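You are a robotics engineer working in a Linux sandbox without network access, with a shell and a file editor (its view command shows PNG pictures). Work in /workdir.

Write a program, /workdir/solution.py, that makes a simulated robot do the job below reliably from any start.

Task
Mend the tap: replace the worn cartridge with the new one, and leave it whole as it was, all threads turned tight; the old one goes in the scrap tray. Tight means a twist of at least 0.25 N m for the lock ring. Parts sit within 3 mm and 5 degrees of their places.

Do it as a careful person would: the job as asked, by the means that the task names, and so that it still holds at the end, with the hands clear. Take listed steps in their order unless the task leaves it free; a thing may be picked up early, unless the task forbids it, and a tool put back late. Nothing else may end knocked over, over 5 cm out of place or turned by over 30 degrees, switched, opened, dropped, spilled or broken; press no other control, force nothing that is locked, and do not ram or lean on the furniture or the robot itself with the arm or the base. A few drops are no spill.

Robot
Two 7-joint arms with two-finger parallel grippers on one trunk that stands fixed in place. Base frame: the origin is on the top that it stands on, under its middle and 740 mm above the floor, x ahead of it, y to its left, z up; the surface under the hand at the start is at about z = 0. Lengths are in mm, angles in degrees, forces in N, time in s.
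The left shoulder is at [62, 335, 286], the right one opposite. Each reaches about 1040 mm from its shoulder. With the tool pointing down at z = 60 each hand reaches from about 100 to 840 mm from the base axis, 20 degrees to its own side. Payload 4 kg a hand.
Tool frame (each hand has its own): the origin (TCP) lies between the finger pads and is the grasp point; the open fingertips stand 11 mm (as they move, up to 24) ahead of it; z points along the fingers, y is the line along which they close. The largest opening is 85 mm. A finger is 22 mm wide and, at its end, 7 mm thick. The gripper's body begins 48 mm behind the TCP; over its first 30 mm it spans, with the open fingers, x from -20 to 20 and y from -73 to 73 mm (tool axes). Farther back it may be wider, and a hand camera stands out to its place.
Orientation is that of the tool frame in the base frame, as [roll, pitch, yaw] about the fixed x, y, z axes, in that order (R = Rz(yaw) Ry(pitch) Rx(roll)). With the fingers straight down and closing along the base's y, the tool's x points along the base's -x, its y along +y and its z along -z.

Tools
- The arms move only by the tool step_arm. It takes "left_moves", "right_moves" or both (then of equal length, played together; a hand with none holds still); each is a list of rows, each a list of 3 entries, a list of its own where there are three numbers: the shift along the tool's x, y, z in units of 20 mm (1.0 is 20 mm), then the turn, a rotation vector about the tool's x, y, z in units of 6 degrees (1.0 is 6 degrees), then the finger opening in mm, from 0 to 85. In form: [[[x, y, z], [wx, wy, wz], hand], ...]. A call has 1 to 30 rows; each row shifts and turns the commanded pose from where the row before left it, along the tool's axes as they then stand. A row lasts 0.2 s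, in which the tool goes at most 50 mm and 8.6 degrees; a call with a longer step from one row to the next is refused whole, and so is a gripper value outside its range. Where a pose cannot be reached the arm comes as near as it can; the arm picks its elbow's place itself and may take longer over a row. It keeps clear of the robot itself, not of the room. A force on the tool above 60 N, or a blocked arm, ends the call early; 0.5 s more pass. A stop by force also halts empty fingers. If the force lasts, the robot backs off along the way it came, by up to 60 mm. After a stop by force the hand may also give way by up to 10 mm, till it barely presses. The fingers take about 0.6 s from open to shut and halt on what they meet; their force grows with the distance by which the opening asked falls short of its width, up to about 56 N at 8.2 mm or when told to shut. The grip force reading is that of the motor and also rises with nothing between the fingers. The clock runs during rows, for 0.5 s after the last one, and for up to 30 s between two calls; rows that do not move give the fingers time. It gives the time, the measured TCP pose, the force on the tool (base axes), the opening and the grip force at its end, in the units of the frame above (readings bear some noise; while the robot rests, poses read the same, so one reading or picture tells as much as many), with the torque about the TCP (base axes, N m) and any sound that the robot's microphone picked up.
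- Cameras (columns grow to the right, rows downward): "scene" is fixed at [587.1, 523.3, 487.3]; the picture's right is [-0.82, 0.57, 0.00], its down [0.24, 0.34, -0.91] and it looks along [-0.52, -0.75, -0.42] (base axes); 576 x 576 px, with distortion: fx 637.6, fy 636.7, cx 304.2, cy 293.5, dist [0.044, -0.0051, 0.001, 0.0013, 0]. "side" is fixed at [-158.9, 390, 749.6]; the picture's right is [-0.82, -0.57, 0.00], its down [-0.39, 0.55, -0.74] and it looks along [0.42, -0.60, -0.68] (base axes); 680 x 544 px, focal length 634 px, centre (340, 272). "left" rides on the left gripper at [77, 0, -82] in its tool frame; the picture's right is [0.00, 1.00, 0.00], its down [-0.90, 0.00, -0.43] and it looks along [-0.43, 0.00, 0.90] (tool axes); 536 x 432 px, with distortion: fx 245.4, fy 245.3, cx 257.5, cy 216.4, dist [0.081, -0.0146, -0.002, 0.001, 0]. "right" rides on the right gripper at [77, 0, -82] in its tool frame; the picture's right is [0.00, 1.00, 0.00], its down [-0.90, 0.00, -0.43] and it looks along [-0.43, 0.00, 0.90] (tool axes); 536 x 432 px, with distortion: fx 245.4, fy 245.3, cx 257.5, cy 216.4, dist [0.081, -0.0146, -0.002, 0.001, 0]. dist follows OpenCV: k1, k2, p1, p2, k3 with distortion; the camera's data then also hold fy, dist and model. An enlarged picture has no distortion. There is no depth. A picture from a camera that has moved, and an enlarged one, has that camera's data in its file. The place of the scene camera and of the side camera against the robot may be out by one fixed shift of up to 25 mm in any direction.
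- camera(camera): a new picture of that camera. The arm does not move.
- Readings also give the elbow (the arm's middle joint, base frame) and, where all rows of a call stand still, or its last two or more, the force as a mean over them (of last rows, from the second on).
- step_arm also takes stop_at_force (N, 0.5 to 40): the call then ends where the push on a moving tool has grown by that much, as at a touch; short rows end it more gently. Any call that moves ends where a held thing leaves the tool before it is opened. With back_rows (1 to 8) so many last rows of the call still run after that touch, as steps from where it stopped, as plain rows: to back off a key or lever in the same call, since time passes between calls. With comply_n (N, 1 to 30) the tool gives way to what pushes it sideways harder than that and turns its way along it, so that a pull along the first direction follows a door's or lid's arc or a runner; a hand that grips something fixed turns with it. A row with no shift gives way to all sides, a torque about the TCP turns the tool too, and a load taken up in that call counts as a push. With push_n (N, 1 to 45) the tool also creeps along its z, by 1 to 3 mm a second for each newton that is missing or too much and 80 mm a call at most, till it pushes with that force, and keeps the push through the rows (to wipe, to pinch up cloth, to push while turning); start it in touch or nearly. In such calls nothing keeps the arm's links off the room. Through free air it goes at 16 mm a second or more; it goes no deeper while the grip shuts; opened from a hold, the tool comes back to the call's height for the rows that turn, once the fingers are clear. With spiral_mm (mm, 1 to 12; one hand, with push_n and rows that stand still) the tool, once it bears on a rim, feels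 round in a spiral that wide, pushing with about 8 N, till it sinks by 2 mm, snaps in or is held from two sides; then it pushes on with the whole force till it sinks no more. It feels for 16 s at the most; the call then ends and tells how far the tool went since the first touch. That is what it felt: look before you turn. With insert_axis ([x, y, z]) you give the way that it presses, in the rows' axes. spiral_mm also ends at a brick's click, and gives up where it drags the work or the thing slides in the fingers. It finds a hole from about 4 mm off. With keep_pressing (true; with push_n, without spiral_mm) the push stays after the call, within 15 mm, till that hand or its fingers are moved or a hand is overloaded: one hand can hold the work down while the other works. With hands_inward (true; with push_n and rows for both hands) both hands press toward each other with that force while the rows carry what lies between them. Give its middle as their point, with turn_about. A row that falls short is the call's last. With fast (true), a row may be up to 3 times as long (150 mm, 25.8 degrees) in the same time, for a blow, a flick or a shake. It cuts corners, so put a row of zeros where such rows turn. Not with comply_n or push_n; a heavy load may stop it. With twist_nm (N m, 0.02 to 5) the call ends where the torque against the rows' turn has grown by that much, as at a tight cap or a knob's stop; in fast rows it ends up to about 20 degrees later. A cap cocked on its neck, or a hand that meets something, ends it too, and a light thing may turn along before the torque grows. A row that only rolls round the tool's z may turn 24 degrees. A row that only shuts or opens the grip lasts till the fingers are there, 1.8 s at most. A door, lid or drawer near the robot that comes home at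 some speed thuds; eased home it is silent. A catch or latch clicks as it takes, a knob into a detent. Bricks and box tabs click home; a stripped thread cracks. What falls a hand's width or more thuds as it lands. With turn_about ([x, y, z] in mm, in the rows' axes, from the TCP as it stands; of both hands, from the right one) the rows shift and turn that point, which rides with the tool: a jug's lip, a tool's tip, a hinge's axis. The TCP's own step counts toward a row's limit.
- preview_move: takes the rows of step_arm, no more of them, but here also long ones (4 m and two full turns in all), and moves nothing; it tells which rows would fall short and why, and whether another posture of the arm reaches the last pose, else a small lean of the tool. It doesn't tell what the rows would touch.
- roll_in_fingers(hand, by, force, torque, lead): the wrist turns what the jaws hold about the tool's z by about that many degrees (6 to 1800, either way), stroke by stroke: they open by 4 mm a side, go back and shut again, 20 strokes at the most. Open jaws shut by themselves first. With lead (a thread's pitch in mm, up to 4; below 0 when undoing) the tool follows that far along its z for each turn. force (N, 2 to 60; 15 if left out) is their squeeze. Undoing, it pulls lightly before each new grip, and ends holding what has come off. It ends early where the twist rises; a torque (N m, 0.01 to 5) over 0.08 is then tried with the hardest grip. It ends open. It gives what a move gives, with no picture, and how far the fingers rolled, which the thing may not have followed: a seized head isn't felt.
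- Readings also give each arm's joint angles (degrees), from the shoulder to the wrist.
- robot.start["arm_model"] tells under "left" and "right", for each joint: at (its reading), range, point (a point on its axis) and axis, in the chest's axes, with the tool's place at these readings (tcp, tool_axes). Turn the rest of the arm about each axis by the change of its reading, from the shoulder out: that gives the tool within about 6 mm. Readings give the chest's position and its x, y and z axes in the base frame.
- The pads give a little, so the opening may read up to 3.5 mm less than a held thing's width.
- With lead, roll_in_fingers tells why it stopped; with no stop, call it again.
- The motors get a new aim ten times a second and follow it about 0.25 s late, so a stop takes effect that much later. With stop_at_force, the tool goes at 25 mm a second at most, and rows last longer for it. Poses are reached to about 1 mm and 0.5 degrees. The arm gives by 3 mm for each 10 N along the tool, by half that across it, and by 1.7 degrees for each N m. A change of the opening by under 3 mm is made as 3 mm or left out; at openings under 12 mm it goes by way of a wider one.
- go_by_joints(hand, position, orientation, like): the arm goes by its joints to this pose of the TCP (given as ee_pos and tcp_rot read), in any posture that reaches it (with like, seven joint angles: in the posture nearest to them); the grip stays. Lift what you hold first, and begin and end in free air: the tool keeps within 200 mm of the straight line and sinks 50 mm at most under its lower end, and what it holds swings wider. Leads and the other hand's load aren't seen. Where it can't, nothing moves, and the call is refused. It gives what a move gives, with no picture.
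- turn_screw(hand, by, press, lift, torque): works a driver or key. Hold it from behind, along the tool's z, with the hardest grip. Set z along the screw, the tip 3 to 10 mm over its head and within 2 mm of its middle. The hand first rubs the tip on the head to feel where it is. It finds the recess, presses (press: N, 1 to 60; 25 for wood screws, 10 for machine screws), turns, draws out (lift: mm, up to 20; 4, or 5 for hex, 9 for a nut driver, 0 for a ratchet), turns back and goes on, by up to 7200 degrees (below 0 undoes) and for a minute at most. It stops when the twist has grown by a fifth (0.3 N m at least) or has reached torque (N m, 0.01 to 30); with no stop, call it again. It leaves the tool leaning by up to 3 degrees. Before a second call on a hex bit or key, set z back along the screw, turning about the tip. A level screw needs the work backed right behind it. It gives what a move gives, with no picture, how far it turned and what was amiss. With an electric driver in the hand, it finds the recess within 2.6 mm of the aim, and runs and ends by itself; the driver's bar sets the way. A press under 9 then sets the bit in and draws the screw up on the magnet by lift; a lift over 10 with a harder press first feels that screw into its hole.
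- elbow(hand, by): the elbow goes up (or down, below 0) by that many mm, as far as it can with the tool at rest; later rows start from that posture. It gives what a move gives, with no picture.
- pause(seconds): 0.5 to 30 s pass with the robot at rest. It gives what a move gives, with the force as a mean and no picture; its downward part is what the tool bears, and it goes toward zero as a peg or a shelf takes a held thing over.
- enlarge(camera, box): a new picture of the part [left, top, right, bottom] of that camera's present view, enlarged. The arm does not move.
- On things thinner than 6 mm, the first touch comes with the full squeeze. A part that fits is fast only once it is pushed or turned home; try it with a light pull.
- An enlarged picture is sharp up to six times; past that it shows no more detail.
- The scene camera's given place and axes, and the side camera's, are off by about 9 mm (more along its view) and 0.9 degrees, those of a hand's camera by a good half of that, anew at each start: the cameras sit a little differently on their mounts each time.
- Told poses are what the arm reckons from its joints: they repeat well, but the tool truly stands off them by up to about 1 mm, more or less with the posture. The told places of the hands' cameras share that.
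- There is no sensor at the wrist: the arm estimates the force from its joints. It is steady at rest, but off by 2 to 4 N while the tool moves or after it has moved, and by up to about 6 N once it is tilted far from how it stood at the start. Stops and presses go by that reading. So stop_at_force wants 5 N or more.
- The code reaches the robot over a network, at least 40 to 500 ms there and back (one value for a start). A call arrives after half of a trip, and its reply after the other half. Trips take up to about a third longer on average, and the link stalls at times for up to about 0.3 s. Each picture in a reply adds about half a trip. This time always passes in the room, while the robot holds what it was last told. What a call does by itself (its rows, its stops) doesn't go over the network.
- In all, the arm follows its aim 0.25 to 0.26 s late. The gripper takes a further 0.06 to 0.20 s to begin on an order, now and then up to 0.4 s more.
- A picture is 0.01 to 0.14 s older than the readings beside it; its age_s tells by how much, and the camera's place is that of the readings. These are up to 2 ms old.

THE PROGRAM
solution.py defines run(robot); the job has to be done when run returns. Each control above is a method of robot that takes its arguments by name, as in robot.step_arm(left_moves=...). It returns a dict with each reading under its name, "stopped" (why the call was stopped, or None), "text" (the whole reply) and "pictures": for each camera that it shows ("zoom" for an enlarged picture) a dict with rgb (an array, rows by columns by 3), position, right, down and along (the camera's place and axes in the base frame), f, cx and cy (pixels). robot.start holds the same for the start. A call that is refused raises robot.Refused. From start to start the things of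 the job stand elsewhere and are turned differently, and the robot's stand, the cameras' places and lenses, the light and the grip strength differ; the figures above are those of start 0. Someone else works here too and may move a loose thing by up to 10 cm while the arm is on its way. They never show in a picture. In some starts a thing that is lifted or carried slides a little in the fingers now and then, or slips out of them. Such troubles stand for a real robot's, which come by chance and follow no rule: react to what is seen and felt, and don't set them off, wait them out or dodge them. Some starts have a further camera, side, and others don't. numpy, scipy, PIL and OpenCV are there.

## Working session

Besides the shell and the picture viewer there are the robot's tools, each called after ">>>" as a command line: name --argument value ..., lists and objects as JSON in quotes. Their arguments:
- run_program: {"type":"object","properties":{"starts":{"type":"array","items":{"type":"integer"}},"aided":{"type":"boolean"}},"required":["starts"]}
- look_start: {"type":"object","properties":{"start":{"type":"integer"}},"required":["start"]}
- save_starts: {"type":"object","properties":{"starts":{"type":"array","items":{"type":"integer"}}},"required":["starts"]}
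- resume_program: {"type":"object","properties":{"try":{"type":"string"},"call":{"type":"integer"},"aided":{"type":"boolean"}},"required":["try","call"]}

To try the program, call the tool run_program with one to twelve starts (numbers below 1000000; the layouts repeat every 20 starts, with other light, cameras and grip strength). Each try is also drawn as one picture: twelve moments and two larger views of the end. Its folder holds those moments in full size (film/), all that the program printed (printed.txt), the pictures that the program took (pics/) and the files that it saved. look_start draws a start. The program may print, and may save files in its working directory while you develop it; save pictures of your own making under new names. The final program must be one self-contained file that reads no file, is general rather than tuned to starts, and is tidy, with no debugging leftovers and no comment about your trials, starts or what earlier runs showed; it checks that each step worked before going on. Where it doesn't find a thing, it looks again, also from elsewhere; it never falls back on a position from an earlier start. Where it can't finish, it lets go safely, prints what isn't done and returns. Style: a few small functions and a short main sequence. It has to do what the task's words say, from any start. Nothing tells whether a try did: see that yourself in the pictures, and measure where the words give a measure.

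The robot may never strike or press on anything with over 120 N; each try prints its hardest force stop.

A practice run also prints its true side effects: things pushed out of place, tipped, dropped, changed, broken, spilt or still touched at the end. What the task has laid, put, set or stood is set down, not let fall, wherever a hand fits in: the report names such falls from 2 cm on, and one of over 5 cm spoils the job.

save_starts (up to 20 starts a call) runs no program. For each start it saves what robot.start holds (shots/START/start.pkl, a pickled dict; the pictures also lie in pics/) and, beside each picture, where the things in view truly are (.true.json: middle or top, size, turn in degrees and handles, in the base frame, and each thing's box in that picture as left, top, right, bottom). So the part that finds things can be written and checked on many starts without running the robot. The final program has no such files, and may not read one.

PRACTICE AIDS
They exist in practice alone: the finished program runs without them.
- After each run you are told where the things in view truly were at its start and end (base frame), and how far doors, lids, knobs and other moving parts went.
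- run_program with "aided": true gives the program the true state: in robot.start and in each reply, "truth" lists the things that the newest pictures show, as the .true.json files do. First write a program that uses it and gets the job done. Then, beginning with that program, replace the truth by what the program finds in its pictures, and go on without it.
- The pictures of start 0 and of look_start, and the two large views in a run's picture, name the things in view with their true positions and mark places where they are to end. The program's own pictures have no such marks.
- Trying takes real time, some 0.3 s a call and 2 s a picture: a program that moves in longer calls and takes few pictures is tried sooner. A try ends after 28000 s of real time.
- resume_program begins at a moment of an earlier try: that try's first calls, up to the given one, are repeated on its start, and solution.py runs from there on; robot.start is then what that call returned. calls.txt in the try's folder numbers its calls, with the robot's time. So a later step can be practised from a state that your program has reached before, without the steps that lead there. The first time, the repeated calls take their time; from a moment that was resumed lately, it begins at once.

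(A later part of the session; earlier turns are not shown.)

```bash
cd /workdir && cat dev/src/35_room.py dev/src/40_eyes.py
```

```text
# ---------------------------------------------------------------- planning

HIGH = 440.0
REST = {"left": Pose(np.array([320.0, 560.0, 400.0]), downward(130)),
        "right": Pose(np.array([480.0, -400.0, 400.0]), downward(0))}


def grip_on(part, turn, lean=0.0):
    """The grip on an upright part with the camera on a given side."""
    return Grip(part, fingertips(part.tips * UP, downward(turn, lean), part.width), part.width)


def grips_across(part, place):
    """The grips from above on a part that has toppled."""
    for (height, slope, width), turn, lean in itertools.product(part.spans, range(0, 360, 15), range(-170, 180, 10)):
        rot = place.rot * spin(turn) * Rot.from_euler("x", slope, degrees=True) * downward(0, lean)
        if tilt_of(rot) > 108 and abs(rot.apply([0, 1, 0])[2]) < 0.3 and not (slope and turn):
            tips = place.apply(height * UP) + rot.apply(9 * UP)
            yield Grip(part, place.inverse() * fingertips(at(tips, max(tips[2] - 8, 3)), rot, width), width)


def righted(grip):
    """The most upright way in which a hand with this grip can set the part down."""
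    return min((downward(0, lean) * grip.tool.rot.inv() for lean in sorted(range(-45, 46), key=abs)),
               key=lambda rot: round(tilt_of(rot)))


class Room:
    """Where the things are, and where that leaves room for a hand."""

    def __init__(self):
        self.at = {TRUNK: standing((0, 0))}
        self.fitted = [WORN, RING, DOME, LEVER]

    def seat(self, part):
        return self.at[TAP] * standing((0, 0), part.front, part.seat)

    def shape(self, thing):
        """What a thing looks like at present."""
        fitted = self.fitted if thing is TAP else []
        return thing.shape + tuple(s.moved(standing((0, 0), p.front, p.seat)) for p in fitted for s in p.shape)

    def things(self):
        return {**self.at, **{part: self.seat(part) for part in self.fitted if TAP in self.at}}

    def gaps(self, balls, but=()):
        return np.min([gaps(balls, thing, pose) for thing, pose in self.things().items() if thing not in but], axis=0)

    def leeway(self, arm, pose, opening, but=()):
        """The hand's clearance at a pose and on its way there from behind and above; -inf out of reach."""
        way = [pose, pose.backed(70)]
        if any(arm.posture(q) is None for q in way):
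            return -np.inf
        balls = np.vstack([hand_balls(q, opening) for q in way + [way[1].raised(by) for by in (60, 130)]])
        over_table = (balls[:, 2] - balls[:, 3])[balls[:, 3] > 6].min()
        return min(self.gaps(balls, but).min(), 4 * over_table)

    def leeway_at_tap(self, arm, grip):
        return self.leeway(arm, self.seat(grip.part) * grip.tool, grip.opening, [TAP, grip.part, *self.fitted])

    def grasp(self, arm, part, place):
        """The best grip on a loose part, and whether it will also do for working at the tap."""
        def upright(turn, lean):
            grip = grip_on(part, turn, lean)
            leeway = self.leeway(arm, place * grip.tool, grip.opening, [part])
            direct = abs(lean) <= (0 if part is RING else 30) and self.leeway_at_tap(arm, grip) > 10
            return 3 * min(leeway, 15) - abs(lean) + 20 * direct - part.turns.index(turn) / 9, leeway, grip, direct

        def toppled(grip):
            pose = place * grip.tool
            leeway = min(self.leeway(arm, pose, grip.opening, [part]),
                         4 * gaps(hand_balls(pose, grip.opening), part, place).min() + 16)
            lean, slant = 180 - tilt_of(grip.tool.rot), abs(pose.rot.apply([0, 1, 0])[2])
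            ease = tilt_of(pose.rot) / 3 - 2 * max(lean - 40, 0) - lean / 3 - 100 * slant
            return (3 * min(leeway, 15) + ease if leeway > 0 else -np.inf), leeway, grip, False

        best = None
        if tilt_of(place.rot) < 20:
            for leans in ([0], [10, -10, 20, -20, 30, -30, 40, -40, 0]):
                best = max((upright(turn, lean) for turn in part.turns for lean in leans), key=lambda j: j[0])
                if best[3] and best[1] > 12:
                    break
        if best is None or best[1] < 0:
            best = max(map(toppled, grips_across(part, place)), key=lambda j: j[0])
        if best[1] < 0:
            raise Trouble(f"no way to get the fingers round the {part.name}")
        return best[2:]

    def plain(self, arm, grip, place):
        """Whether a part can be taken like this and brought to the tap."""
        return min(self.leeway(arm, place * grip.tool, grip.opening), self.leeway_at_tap(arm, grip)) > 20

    def spot(self, arm, free):
        """A free place near the tap for the part in the hand, where it is easy to take again."""
        grip, part, rot = arm.grip, arm.grip.part, righted(arm.grip)
        places = np.array(list(itertools.product(range(100, 620, 20), range(-640, int(self.at[TAP].p[1]), 20))), float)
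        balls = np.c_[places, np.full(len(places), 20), np.zeros(len(places))]
        reach, space = np.linalg.norm(places - arm.shoulder[:2], axis=1), self.gaps(balls)
        cost = np.linalg.norm(places - self.at[TAP].p[:2], axis=1) + np.maximum(340 - reach, 0) / 2
        cost += 2 * np.maximum(170 - gaps(balls, LEAFLET, self.at[LEAFLET]), 0)
        for elbow_room in (80, 60):
            for xy in places[[i for i in np.argsort(cost) if space[i] > elbow_room and 270 < reach[i] < 600]]:
                for turn in (0, 30, -30, 60, -60, 90, -90, 135, -135, 180):
                    yaw = self.seat(part).yaw + turn
                    place = levelled(part.resting(xy, spin(yaw - Pose(UP, rot).yaw) * rot))
                    body = part_balls(part, place)
                    if (free(body) and self.gaps(body).min() > elbow_room - 40
                            and self.leeway(arm, place * grip.tool, grip.opening) > 20
                            and any(self.plain(arm, grip_on(part, t), standing(xy, yaw)) for t in part.turns)):
                        return place
        raise Trouble(f"no free place for the {part.name}")

    def in_tray(self, arm):
        """The best place in the tray for the part in the hand."""
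        grip, tray, rot = arm.grip, self.at[TRAY], righted(arm.grip)
        places = [tray * levelled(grip.part.resting(xy, spin(yaw) * rot)).raised(4) for yaw in range(0, 360, 30)
                  for xy in [np.zeros(2), *(22 * heading(a) for a in range(0, 360, 45))]]
        return max(places, key=lambda q: min(self.leeway(arm, q * grip.tool, grip.opening, [TRAY]), 30)
                   - np.linalg.norm(grip.part.middle(q)[:2] - tray.p[:2]) / 10)

    def scrapped(self):
        return WORN in self.at and np.abs(self.at[TRAY].inverse().apply(WORN.middle(self.at[WORN]))).max() < 40

    def route(self, arm, other, goal):
        """The stops on the lowest clear way to above a pose: up, then across, with a detour if need be."""
        start, others = arm.pose, other.body()
        turning_points = [start.p, goal.p, *(arm.shoulder + at(330 * heading(a * arm.sign), 0) for a in (0, 35, -35))]
        detours = [[]] + [[Pose(p, rot)] for p in turning_points for rot in (goal.rot, start.rot)]
        heights = np.arange(max(arm.z, goal.p[2]), max(arm.z, HIGH) + 25, 25)
        for margin, detour, z in itertools.product((20, 5), detours, heights):
            corners = [q.level(z) for q in (start, *detour, goal)]
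            legs = [arm.line(a, b, 25) for a, b in zip(corners, corners[1:])]
            across = [q for leg in legs for q in leg]
            if all(arm.posture(q, 180) for q in across):
                balls = np.vstack([arm.balls(q) for q in across])
                if min(self.gaps(balls).min(), apart(balls, others), (balls[:, 2] - balls[:, 3]).min() + 10) > margin:
                    return [corners[0], *(q for leg in legs for q in leg[:0:-16][::-1])]
        raise Trouble("no clear way for the hand")

    def stations(self, arm, point):
        """Poses from which the hand's camera looks down on a point, each from another side."""
        out = arm.outward(Pose(point, downward(0)))
        for turn in (-90, 90, 0, 150, -150, 45, -45):
            poses = [Pose(at(point[:2] - pull * heading(out), z), downward(out + turn)) * standing((40, 0))
                     for z, pull in ((300, 0), (300, 60), (260, 130), (330, -70))]
            clear = (q for q in poses if arm.posture(q) and self.gaps(hand_balls(q, 85)).min() > 30)
            yield from itertools.islice(clear, 1)

    def steadying(self, arm, other):
        """Where the idle hand can press on the tap's plate with its shut fingers, beside the other one."""
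        others = np.vstack([other.body(), *(hand_balls(other.pose.raised(by), 85) for by in (0, 40, 80))])

        def rate(x, y, yaw, lean):
            pose = fingertips(self.at[TAP].apply([x, y, 18]), downward(yaw, lean), 0)
            way = [pose.raised(by) for by in (0, 50, 100, 170, 240)]
            if any(arm.posture(q) is None for q in way):
                return -np.inf, pose
            balls = np.vstack([hand_balls(q, 0) for q in way])
            clear = min(self.gaps(balls[balls[:, 2] > 36]).min() + 8, apart(hand_balls(pose, 0), others), 22)
            return clear - abs(wrap(yaw - bearing(arm.shoulder - pose.p))) / 20, pose

        points = [(x, side * y) for x, y in ((58, 42), (25, 45)) for side in (1, -1)]
        score, pose = max((rate(x, y, yaw, lean) for x, y in points for yaw in range(0, 360, 15)
                           for lean in (20, 30, 40)), key=lambda j: j[0])
        if score < 3:
            raise Trouble("no room to hold the tap down")
        return pose


# ---------------------------------------------------------------- looking

OVERVIEW = [Pose(at(xy, HIGH), downward(yaw)) for xy, yaw in (((340, -300), 0), ((300, 80), 90), ((220, -100), 180))]
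TILES = np.array([(x, y) for x in (50, 250, 450, 650) for y in (-600, -400, -200, 0, 200, 400)], float)
MOUNT_SLACK = (4, 4, 4, 0.4, 0.4, 0.4)
SEEN = 0.45


class Eyes:
    """Finds the things with the working hand's camera and enters them in the room."""

    def __init__(self, hand, room, travel):
        self.hand, self.room, self.travel = hand, room, travel
        self.lens = hand.link.reading["pictures"][hand.side]
        self.camera = hand.pose.inverse() * camera_pose(self.lens)
        self.mount, self.table, self.overview = standing((0, 0)), np.zeros(2), []

    def look(self, point=None, radius=0.0, at_held=False):
        """The whole view, or an enlarged one of what lies round a point."""
        hand, size = self.hand, np.array(self.lens["rgb"].shape[1::-1])
        box = np.r_[0, 0, size]
        if point is not None:
            seen = (hand.pose * self.camera * self.mount).inverse().apply(point)
            scale = self.lens["f"] / max(seen[2], 50)
            middle = np.clip(scale * seen[:2] + [self.lens["cx"], self.lens["cy"]], 20, size - 20)
            box = np.r_[np.maximum(middle - scale * radius, 0), np.minimum(middle + scale * radius, size)]
        shot = hand.link.robot.enlarge(camera=hand.side, box=box.astype(int).tolist())["pictures"]["zoom"]
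        hidden = hand_balls(hand.pose, hand.read("opening")) if at_held else hand.balls(hand.pose)
        return View(shot, self.mount, self.table, hidden)

    def look_from(self, station, point=None, radius=0.0):
        self.travel(station)
        return self.look(point, radius)

    def sweep(self, thing, views, step, tiles=TILES):
        """The likeliest place of a thing on each tile of the table, the best first."""
        shape, slack = self.room.shape(thing), (step, step, 0, 0, 0, 8)
        fits = [locate(views, shape, [thing.resting(xy, rot) for rot in thing.rests], grid(100, step), step, slack, 3)
                for xy in tiles]
        return sorted(fits, key=lambda fit: -fit.share)

    # at the start

    def calibrate(self, views, reaches):
        """Finds out how the camera sits on the hand, from views of the tap; tells whether they now agree."""
        shape, slack = self.room.shape(TAP), (reaches[0] / 2, reaches[0] / 2, 0, 0, 0, reaches[0] / 3)
        self.room.at[TAP], change = refine(views, shape, self.room.at[TAP], slack, reaches, MOUNT_SLACK)
        self.mount *= change
        for view in {*views, *self.overview}:
            view.camera *= change
        return judge(views, shape, self.room.at[TAP], reaches[-1]).share > SEEN

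    def circle_tap(self):
        tap, views = self.room.at[TAP].p, []
        out = self.hand.outward(Pose(tap, downward(0)))
        for turn, z, aside in ((-135, 300, (0, 50)), (-45, 215, (-10, 0)), (45, 215, (-10, 0)), (135, 215, (-10, 0))):
            self.travel(Pose(at(tap, z), downward(out + turn)) * standing(aside))
            views += [self.look(at(tap, 50), 100), self.look(at(tap, 145), 40)]
        return views

    def find_tap(self):
        tiles = TILES
        for _ in range(2):
            self.room.at[TAP] = self.sweep(TAP, self.overview, 10, tiles)[0].pose
            tiles, found = [self.room.at[TAP].p[:2]], self.calibrate(self.overview, (20, 15, 15, 10, 10, 7, 5, 4))
        self.room.at[LEAFLET] = self.sweep(LEAFLET, self.overview, 16, TILES[TILES[:, 0] > 400])[0].pose
        return found and self.calibrate(self.circle_tap(), (10, 8, 6, 5, 4, 3, 2, 1.5, 1, 0.8, 0.6))

    def survey(self):
        """Looks over the table, from other places if need be, till the tap, the tray and the cartridge are found."""
        floor = grid(200, 20) * [1, 2, 1] + [300, -100, 0]
        for aside in (standing((0, 0)), standing((-30, 40), 30), standing((-30, -40), -30)):
            self.mount = standing((0, 0))
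            self.overview = [self.look_from(station * aside) for station in OVERVIEW]
            tints = [v.sample(v.tint, slice(None), floor[v.sample(v.sight, 0, floor)]) for v in self.overview]
            self.table = np.median(np.hstack(tints), axis=1)
            for view in self.overview:
                view.sort_colours(self.table)
            if self.find_tap():
                return self.search(TRAY), self.search(NEW)
        raise Trouble("the tap cannot be found")

    # on the way

    def inspect(self, thing, point):
        """Looks at a place from two sides; tells whether the thing is there, however it lies."""
        stations = itertools.islice(self.room.stations(self.hand, point), 2)
        views = [self.look_from(station, point, 100 if thing in (LEVER, TRAY) else 65) for station in stations]
        if not views:
            return False
        yaw = self.room.at[thing].yaw if thing in self.room.at else 0
        poses = [thing.resting(point[:2], spin(yaw) * rot) for rot in thing.rests]
        heights, slack = ((0,), (3, 3, 0, 0, 0, 6)) if thing is TRAY else ((0, 9, 18), (3, 3, 3, 4, 4, 6))
        fit = locate(views, thing.shape, poses, grid(24, 3, heights), 3, slack, 12)
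        if fit.share > SEEN:
            self.room.at[thing] = levelled(fit.pose)
        return fit.share > SEEN

    def glances(self, thing):
        """Views in which to seek a thing, with the tiles to seek on: round its last place first, then everywhere."""
        if thing in self.room.at:
            last = thing.middle(self.room.at[thing])
            for station in itertools.islice(self.room.stations(self.hand, last), 2):
                yield [self.look_from(station)], last[:2] + grid(300, 200)[:, :2]
        else:
            yield self.overview, TILES
        for station in OVERVIEW:
            yield [self.look_from(station)], TILES[np.linalg.norm(TILES - station.p[:2], axis=1) < 420]

    def search(self, thing):
        for views, tiles in self.glances(thing):
            for fit in self.sweep(thing, views, 10 if thing is TRAY else 5, tiles)[:3]:
                if fit.share > 0.2 and self.inspect(thing, thing.middle(fit.pose)):
                    return
        raise Trouble(f"the {thing.name} cannot be found")

    def measure(self, thing):
        """Takes a close look at a thing; tells whether it is still where it was thought to be."""
        before = self.room.at[thing]
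        view = self.look(before.apply([25 * (thing is LEVER), 0, thing.waist]), 80 if thing in (LEVER, TRAY) else 55)
        fit = locate([view], thing.shape, [before], grid(8, 2), 3 if thing is TRAY else 2, (3, 3, 0, 0, 0, 6))
        if fit.share < SEEN or fit.pose.off(before) > 8:
            return False
        self.room.at[thing] = fit.pose
        return True

    def measure_tap(self):
        """Measures the tap afresh; tells whether it could be made out."""
        before, shape = self.room.at[TAP], self.room.shape(TAP)
        views = [self.look(at(before.p, 50), 100), self.look(at(before.p, 122), 42)]
        fit = judge(views, shape, refine(views, shape, before, (3, 3, 0, 0, 0, 2), (6, 4, 3, 2, 1.2, 0.8, 0.6))[0], 0.6)
        if fit.share < SEEN:
            poses = [before * standing((0, 0), yaw) for yaw in range(-20, 21, 4)]
            fit = locate(views, shape, poses, grid(45, 3), 3, (3, 3, 0, 0, 0, 3))
        if fit.share > SEEN:
            self.room.at[TAP] = fit.pose
        return fit.share > SEEN

    def measure_grip(self):
        """Sees how the part sits in the fingers, in which it may have slid."""
        tool, grip = self.hand.pose, self.hand.grip
        held = tool * grip.tool.inverse()
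        view = self.look(grip.part.middle(held), 44, at_held=True)
        slides = np.outer(np.arange(-10, 11), tool.rot.apply(UP))
        fit = locate([view], grip.part.shape, [held], slides, 2, (1.5, 1.5, 2, 1.5, 1.5, 3))
        if fit.share > SEEN:
            self.hand.grip = replace(grip, tool=fit.pose.inverse() * tool)

    def free(self, balls):
        """Whether the table was seen to be bare under and round some balls."""
        points = np.vstack([at(ball, 0) + (ball[3] + 25) * grid(1, 0.25) for ball in balls])
        return np.any([view.sample(view.colours, 0, points) for view in self.overview], axis=0).mean() > 0.9
```

```bash
cd /workdir && cat dev/src/50_job.py dev/tail_log.py
```

```text
# ---------------------------------------------------------------- the job

STROKE, PITCH, TIGHT = 230.0, 2.0, 0.65


class Job:
    def __init__(self, robot):
        self.link = Link(robot)
        self.hand, self.helper = Arm(self.link, "right"), Arm(self.link, "left")
        self.room = Room()
        self.eyes = Eyes(self.hand, self.room, self.travel)
        self.thread, self.steadied = 0.0, False

    def travel(self, goal, arm=None):
        """Takes a hand to a pose in free air; an arm that gets stuck starts afresh from its place of rest."""
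        arm = arm or self.hand
        for _ in range(3):
            stops = self.room.route(arm, self.helper if arm is self.hand else self.hand, goal)
            if all(arm.reach(stop) and arm.square() for stop in stops) and arm.reach(goal):
                return
            arm.move(arm.pose.level(HIGH))
            arm.swing(REST[arm.side]) or arm.swing(arm.pose)
        raise Trouble("a place is out of the hand's reach")

    def prepare(self):
        for arm in (self.helper, self.hand):
            arm.move(arm.pose.raised(50))
            if not arm.swing(REST[arm.side]):
                self.travel(REST[arm.side], arm)
        self.eyes.survey()

    # taking

    def over_tap(self, tool, height):
        """Hovers over a pose at the tap, a little back so that the camera sees its top, and measures the tap."""
        for attempt in range(5):
            before = self.room.at[TAP]
            self.travel((before * tool * standing((-20 if self.hand.grip else 0, 0))).raised(height + 15 * attempt))
            if self.eyes.measure_tap() and self.room.at[TAP].off(before) < 4:
                return self.room.at[TAP] * tool
        raise Trouble("the tap cannot be made out")

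    def close_on(self, grip, pose):
        """Feels its way down round a part and grips it; tells whether the part is between the fingers."""
        hand = self.hand
        hand.move(pose.backed(35), 15)
        if hand.move(pose, 5, stop_at_force=8):
            hand.settle(pose)
            if hand.clasp(grip):
                return True
        hand.move(pose.backed(70), 15)
        return False

    def take_off(self, part):
        hand, room = self.hand, self.room
        if part is RING:
            grip = grip_on(part, hand.outward(Pose(room.at[TAP].p, downward(0))) - STROKE / 2 - room.at[TAP].yaw)
        else:
            grip = max((grip_on(part, turn) for turn in part.turns), key=lambda g: min(room.leeway_at_tap(hand, g), 20))
        hand.opening = grip.opening
        for _ in range(4):
            pose = self.over_tap(standing((0, 0), part.front, part.seat) * grip.tool, 75)
            if not self.close_on(grip, pose):
                continue
            if self.unscrew(pose) if part is RING else self.pull(26 if part is WORN else 3):
                room.fitted.remove(part)
                hand.move(pose.raised(155 - part.seat if part is not WORN else 52), 10)
                return
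            self.steady()
        raise Trouble(f"the {part.name} does not come off")

    def pull(self, stroke):
        """Pulls the gripped part up till it has come `stroke` and hangs free; gives up before the tap lifts."""
        hand, start, idle = self.hand, self.hand.pose, self.hand.lift
        while True:
            hand.nudge(1.0 if hand.z - start.p[2] < 2 else 2.5)
            risen, force = hand.z - start.p[2], idle - hand.lift
            if risen > stroke and force < 8:
                return True
            if force > (45 if self.steadied else 21) or risen > stroke + (10 if self.steadied else 3):
                hand.touch(start.p[2] - 3, force)
                return False

    def steady(self):
        """Has the left hand press the tap's plate down, while the right one waits aside."""
        helper, pose = self.helper, self.room.steadying(self.helper, self.hand)
        self.let_go()
        if self.steadied:
            return
        self.travel(REST["right"])
        helper.opening, self.steadied = 0, True
        self.travel(pose.raised(110), helper)
        helper.move(pose.raised(20), 15)
        idle = helper.lift
        helper.touch(pose.p[2] - 8)
        for _ in range(8):
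            if helper.lift - idle < 18:
                helper.nudge(-1.5)

    def release_tap(self):
        if self.steadied:
            self.travel(REST["right"])
            self.helper.move(self.helper.pose.raised(110), 15)
            self.travel(REST["left"], self.helper)
            self.steadied = False

    def pick_up(self, part):
        """Takes a loose part; tells whether that grip will do at the tap."""
        hand, room = self.hand, self.room
        for attempt in range(8):
            grip, direct = room.grasp(hand, part, room.at[part])
            hand.opening = grip.opening
            self.travel((room.at[part] * grip.tool).backed(75))
            if self.eyes.measure(part) and self.close_on(grip, room.at[part] * grip.tool):
                del room.at[part]
                hand.move(hand.pose.raised(30), 10)
                return direct
            self.eyes.search(part)
        raise Trouble(f"the {part.name} cannot be picked up")

    # screwing

    def regrip(self, pose):
        self.hand.jaws(RING.width + 12)
        self.hand.move(pose, 10)
        self.hand.settle(pose, 0.8)
        if not self.hand.clasp(grip_on(RING, 0)):
            raise Trouble("the fingers missed the lock ring")

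    def turn(self, angle, rate, torque):
        """Screws in (undoes below 0), following the thread; gives the angle turned and whether it got stiff."""
        hand, before = self.hand, self.hand.pose.yaw
        n = int(np.ceil(abs(angle) / rate))
        stopped = hand.play([hand.row([0, 0, PITCH * angle / 360 / n], [0, 0, angle / n])] * n, twist_nm=torque)
        return (np.sign(angle) * (before - hand.pose.yaw) + 45) % 360 - 45, bool(stopped)

    def unscrew(self, start):
        """Undoes the ring stroke by stroke, under a light pull that frees it at the thread's end."""
        hand, turned = self.hand, 0.0
        for stroke in range(12):
            self.thread = turned
            if stroke:
                self.regrip(start.raised(PITCH * turned / 360))
                hand.nudge(2.0)
            else:
                turned += self.turn(-10, 2, 1.5)[0]
            turned += self.turn(-STROKE + 10 * (stroke == 0), 12, 1.0)[0]
            z = hand.z
            if z - start.p[2] > 4.5:
                hand.nudge(3)
                if hand.z - z > 1.5:
                    return True
                hand.nudge(-3)
        raise Trouble("the lock ring does not come off")

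    def tighten(self, home):
        """Screws the ring down, slowly towards the thread's end, till the wrist feels that it is tight."""
        hand, turned = self.hand, 0.0
        for stroke in range(12):
            self.regrip(home.raised(6 - PITCH * turned / 360))
            hand.nudge(-0.5 if stroke else -2.0)
            angle, stiff = self.turn(STROKE, 12 if turned + STROKE < self.thread + 30 else 4, 0.35)
            turned += angle
            for _ in range(16 * stiff):
                hand.play([hand.row(turn=[0, 0, 1.5])])
                if hand.read("torque")[2] > TIGHT:
                    if turned < self.thread - 180:
                        raise Trouble("the lock ring binds before it is home")
                    return
        raise Trouble("the lock ring does not get tight")

    # putting

    def let_go(self):
        self.hand.jaws(self.hand.grip.opening)
        self.hand.move(self.hand.pose.backed(75), 20)

    def set_down(self, place):
        """Lowers the part till it stands, lets go and looks that it stays; False if something is in the way."""
        hand, part = self.hand, self.hand.grip.part
        pose = place * hand.grip.tool
        hand.move(pose.raised(15), 20)
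        if not hand.touch(pose.p[2] - 10) or hand.z > pose.p[2] + 8:
            hand.move(pose.raised(75), 20)
            return False
        self.let_go()
        self.room.at[part] = place
        if not self.eyes.measure(part):
            self.eyes.search(part)
        return True

    def park(self):
        """Sets the part in the hand down on a free patch of the table."""
        part = self.hand.grip.part
        for _ in range(3):
            place = self.room.spot(self.hand, self.eyes.free)
            self.travel((place * self.hand.grip.tool).raised(45))
            self.eyes.measure_grip()
            if self.set_down(place):
                return True
            self.room.at[Thing(f"something at {place.p}", part.blocks)] = place
        raise Trouble(f"the {part.name} cannot be set down")

    def scrap(self):
        """Stands the worn cartridge in the tray."""
        hand, room = self.hand, self.room
        for _ in range(5):
            place = room.in_tray(hand)
            self.travel((place * hand.grip.tool).raised(75))
            self.eyes.measure_grip()
            if self.eyes.measure(TRAY) and self.set_down(place):
                return room.scrapped()
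            self.eyes.search(TRAY)
        raise Trouble("the worn cartridge cannot be put into the tray")

    def lower_into_tap(self, part):
        """Lines the part up over the tap and lowers it; gives the tool's pose with it home, None if it sticks."""
        hand, room = self.hand, self.room
        front = part.front
        if part is RING:
            start = hand.outward(Pose(room.at[TAP].p, downward(0))) + STROKE / 2
            front = start - room.at[TAP].yaw - hand.grip.tool.yaw
        seat = standing((0, 0), front, part.seat)
        clear = (114 if part is NEW else 145) - part.seat
        self.over_tap(seat * hand.grip.tool, clear + 55)
        self.eyes.measure_grip()
        pose = room.at[TAP] * seat * hand.grip.tool
        hand.move(pose.raised(clear + 15), 15)
        hand.move(pose.raised(clear), 8)
        hand.settle(pose.raised(clear), 0.5)
        rest = pose.p[2] + {RING: 6, NEW: 22}.get(part, 1.5)
        hand.touch(rest - 6)
        if hand.z > rest + 3.5:
            hand.play([hand.row()] * 3, push_n=8, spiral_mm=3)
            hand.touch(rest - 6)
        if hand.z < rest + 3.5:
            rot = pose.rot if part is NEW else downward(pose.yaw)
            return fingertips(room.seat(part).apply(part.tips * UP), rot, part.width)
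        hand.move(pose.raised(clear + 15), 10)
        return None

    def press(self, part, home):
        """Presses the dome or the lever home with the fingertips, till it snaps."""
        hand = self.hand
        gap, top = (30.0, 24.5) if part is DOME else (0.0, 26.5)
        tips = fingertips(self.room.seat(part).apply(top * UP), home.rot, gap)
        hand.jaws(hand.grip.opening)
        hand.move(tips.raised(18), 20)
        hand.jaws(gap)
        idle = hand.lift
        hand.touch(tips.p[2] - 4)
        snapped = self.link.heard("snap")
        while not snapped and hand.lift - idle < 50 and hand.z > tips.p[2] - 6:
            hand.nudge(-1.2)
            snapped = self.link.heard("snap")
        hand.move(tips.raised(50), 20)
        if not snapped:
            raise Trouble(f"the {part.name} does not snap home")

    def push_in(self, home):
        """Pushes the cartridge down to the floor of its bore."""
        hand = self.hand
        for force in (25, 38):
            hand.touch(home.p[2] - 12, force)
            if hand.z < home.p[2] + 2.5:
                return
        raise Trouble("the new cartridge does not go home")

    def fit(self):
        """Builds the part in the hand into the tap."""
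        part = self.hand.grip.part
        self.link.heard("snap")
        home = next(filter(None, (self.lower_into_tap(part) for _ in range(4))), None)
        if home is None:
            raise Trouble(f"the {part.name} does not go onto the tap")
        self.room.fitted.append(part)
        if part in (DOME, LEVER):
            self.press(part, home)
        else:
            self.tighten(home) if part is RING else self.push_in(home)
            self.let_go()
        return True

    def retrieve(self, part):
        """Finds out where a part has fallen."""
        if part in self.room.fitted:
            self.room.fitted.remove(part)
        self.room.at[part] = standing(self.hand.pose.p)
        self.hand.opening = 85.0
        self.hand.move(self.hand.pose.level(max(self.hand.z, 260)))
        self.release_tap()
        self.eyes.search(part)

    def bring(self, part, put):
        """Takes a part and puts it where it belongs, fetching it again if it slips out on the way."""
        for _ in range(8):
            try:
                if part in self.room.fitted:
                    self.take_off(part)
                elif part is WORN and self.room.scrapped():
                    return None
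                elif not self.pick_up(part) and put == self.fit:
                    self.park()
                    self.eyes.search(part)
                    continue
                if put():
                    return self.release_tap()
            except Dropped as mishap:
                print(mishap)
                self.retrieve(part)
        raise Trouble(f"the {part.name} cannot be kept in the fingers")

    def withdraw(self):
        """Sets down whatever is still held and takes the hands clear."""
        hand = self.hand
        with suppress(Trouble, self.link.robot.Refused):
            if hand.grip and hand.grip.part not in self.room.fitted:
                hand.move(hand.pose.raised(60), 10, stop_at_force=15)
                self.park()
        with suppress(Trouble):
            if hand.grip:
                hand.touch(0)
        hand.jaws(85)
        hand.move(hand.pose.level(max(hand.z, 320)), 25)
        with suppress(Trouble):
            self.release_tap()


def run(robot):
    job = Job(robot)
    steps = [(LEVER, job.park), (DOME, job.park), (RING, job.park), (WORN, job.scrap),
             (NEW, job.fit), (RING, job.fit), (DOME, job.fit), (LEVER, job.fit)]
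    try:
        job.prepare()
        while steps:
            job.bring(*steps[0])
            del steps[0]
    except (Trouble, robot.Refused) as trouble:
        print(f"Stopped: {trouble}. Not done: " + ", ".join(f"{put.__name__} the {part.name}" for part, put in steps))
    job.withdraw()


# ================= development only: logging
import json,builtins,time as _time
np.set_printoptions(precision=1,suppress=True,linewidth=200)
def print(*a):
    line=' '.join(str(x) for x in a)
    open('log.txt','a').write(line+'\n')
    if 'slipped' in line or line.lstrip().startswith(('Stopped',)): builtins.print(line[:200])
TN={NEW:'new cartridge',WORN:'worn cartridge',LEVER:'tap lever',DOME:'dome cover',RING:'lock ring',TAP:'tap body',TRAY:'faucet scrap',LEAFLET:'leaflet'}
D=type('D',(),{})(); D.T={}; D.log=[]; D.job=None; D.t=0; D.tag=''; D.was=None; D.rel0=None
def true(thing):
    t=D.T.get(TN.get(thing))
    if not t: return None
    c=t.get('centre') or t['top']; xy=np.array(c[:2]); yaw=t['yaw']; z=t.get('foot_top_z',[0])[0] if isinstance(thing,Part) else 0
    if thing is TAP: return standing(xy+28*heading(yaw),yaw+180)
    if thing is LEVER: return standing(xy+33.6*heading(yaw),yaw+180,z)
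    if thing in(NEW,WORN): return standing(xy-1.3*heading(yaw+90),yaw+90,z)
    if thing is LEAFLET: return standing(xy,yaw+90)
    return standing(xy,yaw+180,z)
def show(thing,pose):
    q=true(thing); t=D.T.get(TN.get(thing),{})
    s=f'{np.r_[pose.p,pose.yaw,tilt_of(pose.rot)]}'
    if q is not None: s+=f' err {np.r_[pose.p-q.p,wrap(pose.yaw-q.yaw)]}' if t.get('tilt',0)<3 else f" TRUE {t['centre']} {t['yaw']} tilt {t['tilt']}"
    return s
def watch(name,r,kw):
    R=D.job.hand; t0=D.t=r.get('time_s',D.t)
    if r.get('heard'): print('   heard',r['heard'],t0)
    if name not in('enlarge','start') and ('reach' in r['text'] or 'short' in r['text'] or 'spiral_mm' in kw or (r['stopped'] and 'asked' not in r['stopped'])): print('   !!',t0,R.pose.p,[l for l in r['text'].split('\n') if not l.startswith(('left_','right_','chest','time_s','left joints','right joints'))])
    if name=='go_by_joints': print('   swing',t0,R.read('joint angles').round().tolist())
    if r.get('stopped') and ('twist_nm' in kw or 'stop_at_force' in kw): print('   ',t0,{k:v for k,v in kw.items() if 'moves' not in k},R.pose.p,round(R.pose.yaw),R.read('wrist_force'),R.read('torque')[2])
    held=R.grip and R.grip.part
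    for t in r.get('truth',[]):
        old=D.T.get(t['name'])
        if old and 'centre' in t and t['name']!=TN.get(held) and (np.abs(np.subtract(old['centre'],t['centre'])).max()>2 or abs(old['tilt']-t['tilt'])>3):
            print('   MOVED',t0,t['name'],old['centre'],old['yaw'],'->',t['centre'],t['yaw'],t['tilt'],'hand',R.pose.p)
        D.T[t['name']]=t
class Spy:
    def __init__(s,robot): s.robot=robot; s.start=robot.start; s.Refused=robot.Refused; s.n=0
    def __getattr__(s,name):
        def call(**kw):
            r=getattr(s.robot,name)(**kw); s.n+=1
            if name!='enlarge': D.job.link.reading=r
            watch(name,r,kw)
            if name=='enlarge':
                R=D.job.hand; e=D.job.eyes; held=R.grip and R.pose*R.grip.tool.inverse()
                D.log.append(dict(tag=D.tag,call=s.n,truth=dict(D.T),p=list(R.pose.p),rot=list(R.read('tcp_rot')),opening=float(R.read('opening')),load=R.grip and R.grip.part.name,held=held and [*held.p,*held.rot.as_rotvec(degrees=True)],fitted=[p.name for p in D.job.room.fitted],t=D.t,
                    mount=[*e.mount.p,*e.mount.rot.as_rotvec(degrees=True)],table=[float(v) for v in e.table],at={t.name:[*p.p,*p.rot.as_rotvec(degrees=True)] for t,p in D.job.room.at.items()}))
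                json.dump(D.log,open('log.json','w'))
            return r
        return call
_init=Job.__init__
def _new_init(s,robot):
    D.job=s; D.spy=Spy(robot); _init(s,D.spy); watch('start',robot.start,{})
Job.__init__=_new_init
def _names(a): return [getattr(x,'name',None) or (np.r_[x.p,x.yaw] if isinstance(x,Pose) else x if isinstance(x,np.ndarray) and x.size<4 else '') for x in a]
def _wrap(name):
    f=getattr(Job,name)
    def g(self,*a):
        print(name,D.t,'call',D.spy.n,*_names(a)); return f(self,*a)
    g.__name__=name; setattr(Job,name,g)
for n in 'take_off pick_up park scrap fit steady set_down press retrieve withdraw'.split(): _wrap(n)
_locate,_judge,_grasp=locate,judge,Room.grasp
def judge(*a): D.fit=_judge(*a); return D.fit
def locate(*a): D.fit=_locate(*a); return D.fit
def grasp(s,arm,part,place):
    g,direct=_grasp(s,arm,part,place); p=place*g.tool
    print('   grasp',part.name,'width',g.width,'turn',round(yaw_and_tilt(g.tool.rot)[0]),'lean',round(180-tilt_of(g.tool.rot)),'world lean',round(180-tilt_of(p.rot)),'direct',direct,'leeway',round(s.leeway(arm,p,g.opening,[part]))); return g,direct
Room.grasp=grasp
def _eye(name):
    f=getattr(Eyes,name)
    def g(self,*a):
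        old=D.tag; thing=a[0] if a and isinstance(a[0],Thing) else self.hand.grip.part if name=='measure_grip' else TAP; D.tag=name+':'+thing.name; t=_time.process_time(); g0=self.hand.grip; n=len(D.log)
        r=f(self,*a); D.tag=old; cpu=f'cpu {_time.process_time()-t:.0f} pic {n}'
        if name=='sweep': print('   sweep',thing.name,*[f'{thing.middle(x.pose)[:2].round()}/{tilt_of(x.pose.rot):.0f}:{x.share:.2f}' for x in r[:3]],cpu)
        elif name=='calibrate': print('   calibrate',r,round(D.fit.share,2),show(TAP,D.fit.pose),np.r_[self.mount.p,self.mount.rot.as_rotvec(degrees=True)])
        elif name=='measure_grip': print('   grip',thing.name,round(D.fit.share,2),show(thing,D.fit.pose),'slid',self.hand.grip.tool.inverse().p-g0.tool.inverse().p,cpu)
        elif name not in('search','circle_tap'): print('  ',name,thing.name,r,round(D.fit.share,2),show(thing,D.fit.pose),cpu)
        return r
    setattr(Eyes,name,g)
for n in 'sweep calibrate circle_tap inspect search measure measure_tap measure_grip'.split(): _eye(n)
```

>>> run_program --starts '[0,101]' --aided true

```text
start 0: the program ran to its end; ended at 691 s after 354 calls; force stops 0; side effects: none; picture: runs/024_start0/film.png
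truly, at the start (base frame, mm): new cartridge middle [117.0, -151.0, 36.0], turned 156.0 degrees; dome cover middle [240.0, -100.0, 110.0], turned -90.0 degrees; tap lever middle [240.0, -66.0, 144.0], turned -90.0 degrees; faucet scrap top [220.0, 145.0, 4.0], turned -90.0 degrees; leaflet middle [512.0, -49.0, 133.0], turned -84.0 degrees; tap body middle [240.0, -72.0, 55.0], turned -90.0 degrees; scrap tray middle [220.0, 145.0, 15.0], turned -90.0 degrees
truly, at the end (base frame, mm): new cartridge middle [242.0, -102.0, 106.0], turned -90.0 degrees; lock ring middle [240.0, -103.0, 107.0], turned -27.0 degrees; dome cover middle [240.0, -103.0, 110.0], turned -90.0 degrees; tap lever middle [241.0, -69.0, 144.0], turned -91.0 degrees; worn cartridge middle [221.0, 146.0, 40.0], turned 0.0 degrees; faucet scrap top [220.0, 145.0, 4.0], turned -90.0 degrees; tap body middle [240.0, -75.0, 55.0], turned -90.0 degrees; leaflet middle [512.0, -49.0, 133.0], turned -84.0 degrees; scrap tray middle [220.0, 145.0, 15.0], turned -90.0 degrees

start 101: the program ran to its end; ended at 800 s after 399 calls; force stops 0; side effects: none; picture: runs/024_start101/film.png
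truly, at the start (base frame, mm): new cartridge middle [140.0, -98.0, 36.0], turned 88.0 degrees; dome cover middle [290.0, 50.0, 110.0], turned -90.0 degrees; tap lever middle [290.0, 84.0, 144.0], turned -90.0 degrees; faucet scrap top [270.0, 295.0, 4.0], turned -90.0 degrees; leaflet middle [513.0, 62.0, 133.0], turned -93.0 degrees; scrap tray middle [270.0, 295.0, 15.0], turned -90.0 degrees; masking tape middle [700.0, 570.0, 13.0], turned -103.0 degrees; tap body middle [290.0, 78.0, 55.0], turned -90.0 degrees
truly, at the end (base frame, mm): new cartridge middle [291.0, 50.0, 106.0], turned -90.0 degrees; dome cover middle [289.0, 49.0, 110.0], turned -90.0 degrees; tap lever middle [289.0, 83.0, 144.0], turned -89.0 degrees; worn cartridge middle [269.0, 297.0, 40.0], turned 0.0 degrees; faucet scrap top [270.0, 295.0, 4.0], turned -90.0 degrees; tap body middle [290.0, 78.0, 55.0], turned -90.0 degrees; leaflet middle [513.0, 62.0, 133.0], turned -93.0 degrees; scrap tray middle [270.0, 295.0, 15.0], turned -90.0 degrees
```

```bash
cd /workdir && cat runs/024_start0/log.txt | cut -c1-220
```

```text
   swing 13.3 [95.0, -22.0, 63.0, 97.0, 20.0, 93.0, 147.0]
   swing 22.2 [-8.0, 15.0, 2.0, 71.0, -0.0, 93.0, 10.0]
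   swing 32.5 [58.0, 26.0, -2.0, 44.0, 1.0, 110.0, 30.0]
   sweep tap [244. -99.]/0:0.53 [244. -99.]/0:0.53 [465. -56.]/0:0.26 cpu 57 pic 3
   calibrate True 0.75 [ 241.1 -100.2    0.    89.7    0. ] err [ 1.1 -0.2  0.  -0.3] [-0.4 -1.7 -0.1 -0.3 -0.4 -0.3]
   sweep tap [ 241. -100.]/0:0.72 cpu 2 pic 3
   calibrate True 0.76 [ 241.1 -100.2    0.    89.7    0. ] err [ 1.1 -0.2  0.  -0.3] [-0.3 -1.5  0.  -0.3 -0.4 -0.2]
   sweep leaflet [514. -49.]/0:0.96 [ 526. -157.]/0:0.69 [498. 108.]/0:0.60 cpu 4 pic 3
   swing 74.7 [55.0, -6.0, -2.0, 84.0, -0.0, 101.0, -29.0]
   calibrate True 0.76 [ 240.8 -100.4    0.    89.9    0. ] err [ 0.8 -0.4  0.  -0.1] [ 0.2 -0.8 -0.1 -0.2 -0.5 -0.3]
   sweep scrap tray [223. 148.]/0:0.75 [220.  97.]/0:0.21 [661. 414.]/0:0.14 cpu 9 pic 11
   swing 123.3 [75.0, 27.0, -1.0, 68.0, 1.0, 84.0, 85.0]
   inspect scrap tray True 0.76 [221.4 144.6   0.   89.9   0. ] err [ 1.4 -0.4  0.  -0.1] cpu 1 pic 11
   sweep new cartridge [ 631. -607.]/90:0.39 [602. 400.]/90:0.37 [ 120. -150.]/0:0.37 cpu 25 pic 13
   swing 158.9 [2.0, 11.0, 1.0, 92.0, -0.0, 77.0, -6.0]
   inspect new cartridge False 0.45 [ 653.5 -622.8   13.7  -48.6    4.1] err [ 535.9 -472.9   13.7   65.4] cpu 1 pic 13
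   inspect new cartridge False 0.45 [ 653.5 -622.8   13.7  -48.6    4.1] err [ 535.9 -472.9   13.7   65.4] cpu 0 pic 15
   swing 181.0 [62.0, -16.0, 1.0, 117.0, 0.0, 79.0, -79.0]
   inspect new cartridge True 0.82 [ 119.  -150.2    0.  -114.2    0.1] err [ 1.5 -0.4  0.  -0.2] cpu 1 pic 15
take_off 188.8 call 55 lever
   measure_tap tap True 0.83 [ 240.8 -100.5    0.    89.9    0. ] err [ 0.8 -0.5  0.  -0.1] cpu 1 pic 17
   heard pop 217.5
park 218.8 call 76
   grip lever 0.84 [ 340.2 -239.8   43.7 -179.8    0.5] err [ 0.6  0.2 -0.3  0.2] slid [-0.2 -0.1 -0.1] cpu 0 pic 19
set_down 224.4 call 80 [ 340.  -240.     0.   179.9]
    228.1 {'stop_at_force': 6.0} [ 339.8 -239.9   22.5] 0 [ 0.3 -0.6  2.3] 0.09
   measure lever True 0.84 [ 340.3 -240.1    0.  -180.     0. ] err [ 0.7 -0.1  0.   0. ] cpu 0 pic 20
take_off 230.9 call 85 dome
   swing 234.7 [20.0, 5.0, 2.0, 120.0, 0.0, 55.0, -18.0]
   measure_tap tap True 0.81 [ 240.9 -101.7    0.    89.9    0. ] err [ 0.9 -0.7  0.  -0.1] cpu 0 pic 21
   heard pop 247.8
park 249.7 call 98
   grip dome 0.78 [ 340.8 -400.6   44.8   89.9    0.4] err [-0.2  0.4 -0.2 -0.1] slid [-0.1  0.4  0.3] cpu 0 pic 23
set_down 255.8 call 102 [ 340.  -400.     0.    89.9]
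    259.6 {'stop_at_force': 6.0} [ 339.5 -400.3   22.4] 90 [ 2.2 -0.8  0.4] 0.08
   measure dome True 0.92 [ 340.4 -400.4    0.    90.3    0. ] err [0.4 0.6 0.  0.3] cpu 0 pic 24
take_off 263.1 call 107 lock ring
   measure_tap tap True 0.82 [ 240.8 -101.9    0.    90.     0. ] err [ 0.8 -0.9  0.   0. ] cpu 0 pic 25
park 370.2 call 156
   swing 373.1 [51.0, 4.0, -1.0, 119.0, 0.0, 57.0, -115.0]
   grip lock ring 0.89 [ 460.8 -440.    43.8   90.2    0.1] err [ 0.8 -1.  -0.2  4.2] slid [0.1 0.5 1.1] cpu 0 pic 27
set_down 380.8 call 162 [ 460. -440.    0.   90.]
    384.7 {'stop_at_force': 6.0} [ 459.2 -439.9   23.3] 90 [1.4 0.3 2.9] 0.15
   measure lock ring True 0.95 [ 460.1 -438.9    0.    90.     0. ] err [0.1 0.1 0.  4. ] cpu 0 pic 28
take_off 387.6 call 167 worn cartridge
   measure_tap tap True 0.69 [ 240.8 -102.7    0.    90.4    0. ] err [0.8 0.3 0.  0.4] cpu 0 pic 29
scrap 413.3 call 188
   grip worn cartridge 0.84 [221.9 143.7  81.   89.9   0.3] err [ 0.9  0.   2.  -0.1] slid [-0.9  1.2 -2.1] cpu 0 pic 31
   measure scrap tray True 0.82 [221.1 144.2   0.   90.    0. ] err [ 1.1 -0.8  0.  -0. ] cpu 0 pic 32
set_down 418.8 call 193 [221.4 144.6   4.   89.9]
    423.4 {'stop_at_force': 6.0} [221.4 145.1  84.2] 90 [ 0.8 -0.5  1.6] 0.09
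   measure worn cartridge True 0.84 [221.9 144.6   4.   89.9   0. ] err [ 0.9 -0.1  0.  -0.1] cpu 0 pic 33
pick_up 426.1 call 198 new cartridge
   grasp new cartridge width 10 turn 180 lean 10 world lean 10 direct True leeway 48
   measure new cartridge True 0.71 [ 118.7 -150.1    0.  -114.4    0. ] err [ 1.2 -0.2  0.  -0.4] cpu 0 pic 34
fit 436.9 call 206
   measure_tap tap True 0.74 [ 241.3 -103.3    0.    90.1    0. ] err [ 1.3 -0.3  0.   0.1] cpu 0 pic 35
   grip new cartridge 0.91 [ 260.7 -103.4  173.4    0.2    0.4] err [ 1.  -0.4  0.4 -0.8] slid [-0.3 -0.9 -0.6] cpu 0 pic 37
    451.6 {'stop_at_force': 6.0} [ 236.6 -102.7  171.7] -180 [3.3 1.3 1.5] 0.14
    454.6 {'stop_at_force': 25} [ 235.9 -102.3  151.7] -180 [ 3.2 -0.7  1.6] 0.0
pick_up 457.4 call 220 lock ring
   grasp lock ring width 50 turn 0 lean 0 world lean 0 direct True leeway 41
   swing 466.4 [-16.0, 18.0, -1.0, 97.0, 0.0, 65.0, 105.0]
   measure lock ring True 0.97 [ 460.2 -439.     0.    90.4    0. ] err [0.2 0.  0.  4.4] cpu 0 pic 38
fit 475.2 call 229
   swing 483.8 [45.0, 4.0, -2.0, 116.0, 0.0, 61.0, 119.0]
   measure_tap tap True 0.76 [ 241.1 -102.7    0.    90.1    0. ] err [1.1 0.3 0.  0.1] cpu 0 pic 39
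   grip lock ring 0.88 [ 260.6 -107.3  200.   166.3    0.2] err [ 0.6 -0.3  0.   4.3] slid [-0.1  0.2 -0.3] cpu 0 pic 41
    492.1 {'stop_at_force': 6.0} [ 240.9 -103.1  128.7] 166 [ 1.1 -0.5  1.9] 0.11
    582.7 {'twist_nm': 0.35} [ 239.6 -102.8  122.8] -1 [2.3 0.9 2.2] -0.31
pick_up 589.0 call 281 dome
   grasp dome width 56 turn 0 lean 0 world lean 0 direct True leeway 82
   swing 591.4 [52.0, 4.0, 1.0, 120.0, 0.0, 55.0, -58.0]
   swing 596.9 [-14.0, 4.0, 1.0, 120.0, -0.0, 56.0, 105.0]
   measure dome True 0.95 [ 340.2 -400.6    0.    90.3    0. ] err [0.2 0.4 0.  0.3] cpu 0 pic 42
fit 605.0 call 290
   swing 613.0 [33.0, 0.0, -15.0, 119.0, 0.0, 60.0, 42.0]
   measure_tap tap True 0.83 [ 241.2 -102.9    0.    90.     0. ] err [1.2 0.1 0.  0. ] cpu 0 pic 43
   grip dome 0.77 [ 241.6 -123.9  199.6   89.8    0.5] err [ 0.6  0.1 -0.4 -0.2] slid [-0.5  0.5  0.6] cpu 0 pic 45
    624.5 {'stop_at_force': 6.0} [ 241.3 -101.8  137.6] 90 [1.7 0.2 1.2] 0.15
   !! 629.2 [ 240.2 -102.1  121.9] ['the right tool went since the first touch: [-1.2, -0.3, -15.4]', 'stopped in row 3 (right hand): it sank and bears again, or is held from two sides; the commanded pose is now the meas
    630.4 {'stop_at_force': 6.0} [ 240.3 -102.1  121.9] 90 [ 0.7 -1.6  1.5] 0.03
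press 630.4 call 306 dome [ 241.2 -102.9  120.6   90.1]
    636.5 {'stop_at_force': 6.0} [ 241.3 -103.4  146.8] 90 [ 0.7 -0.5  2.1] 0.17
   heard snap 641.8
pick_up 643.0 call 317 lever
   grasp lever width 48 turn 180 lean 0 world lean 0 direct True leeway 37
   measure lever True 0.82 [ 340.4 -240.1    0.  -180.     0. ] err [ 0.8 -0.1  0.   0. ] cpu 0 pic 46
fit 658.3 call 328
   measure_tap tap True 0.76 [ 241.4 -103.2    0.    90.1    0. ] err [ 1.4 -0.2  0.   0.1] cpu 0 pic 47
   grip lever 0.8 [241.6 -82.3 199.8  91.    0.3] err [ 0.6 -0.7 -0.2  1. ] slid [-0.3 -1.2  0.3] cpu 0 pic 49
    669.8 {'stop_at_force': 6.0} [ 240.  -103.7  149. ] -91 [ 1.  -0.4  1.7] 0.07
press 669.8 call 336 lever [ 241.4 -103.2  148.1  -90.6]
    676.2 {'stop_at_force': 6.0} [ 241.9 -102.7  175.5] -91 [1.7 0.3 3. ] 0.21
   heard snap 685.9
withdraw 687.2 call 352
```

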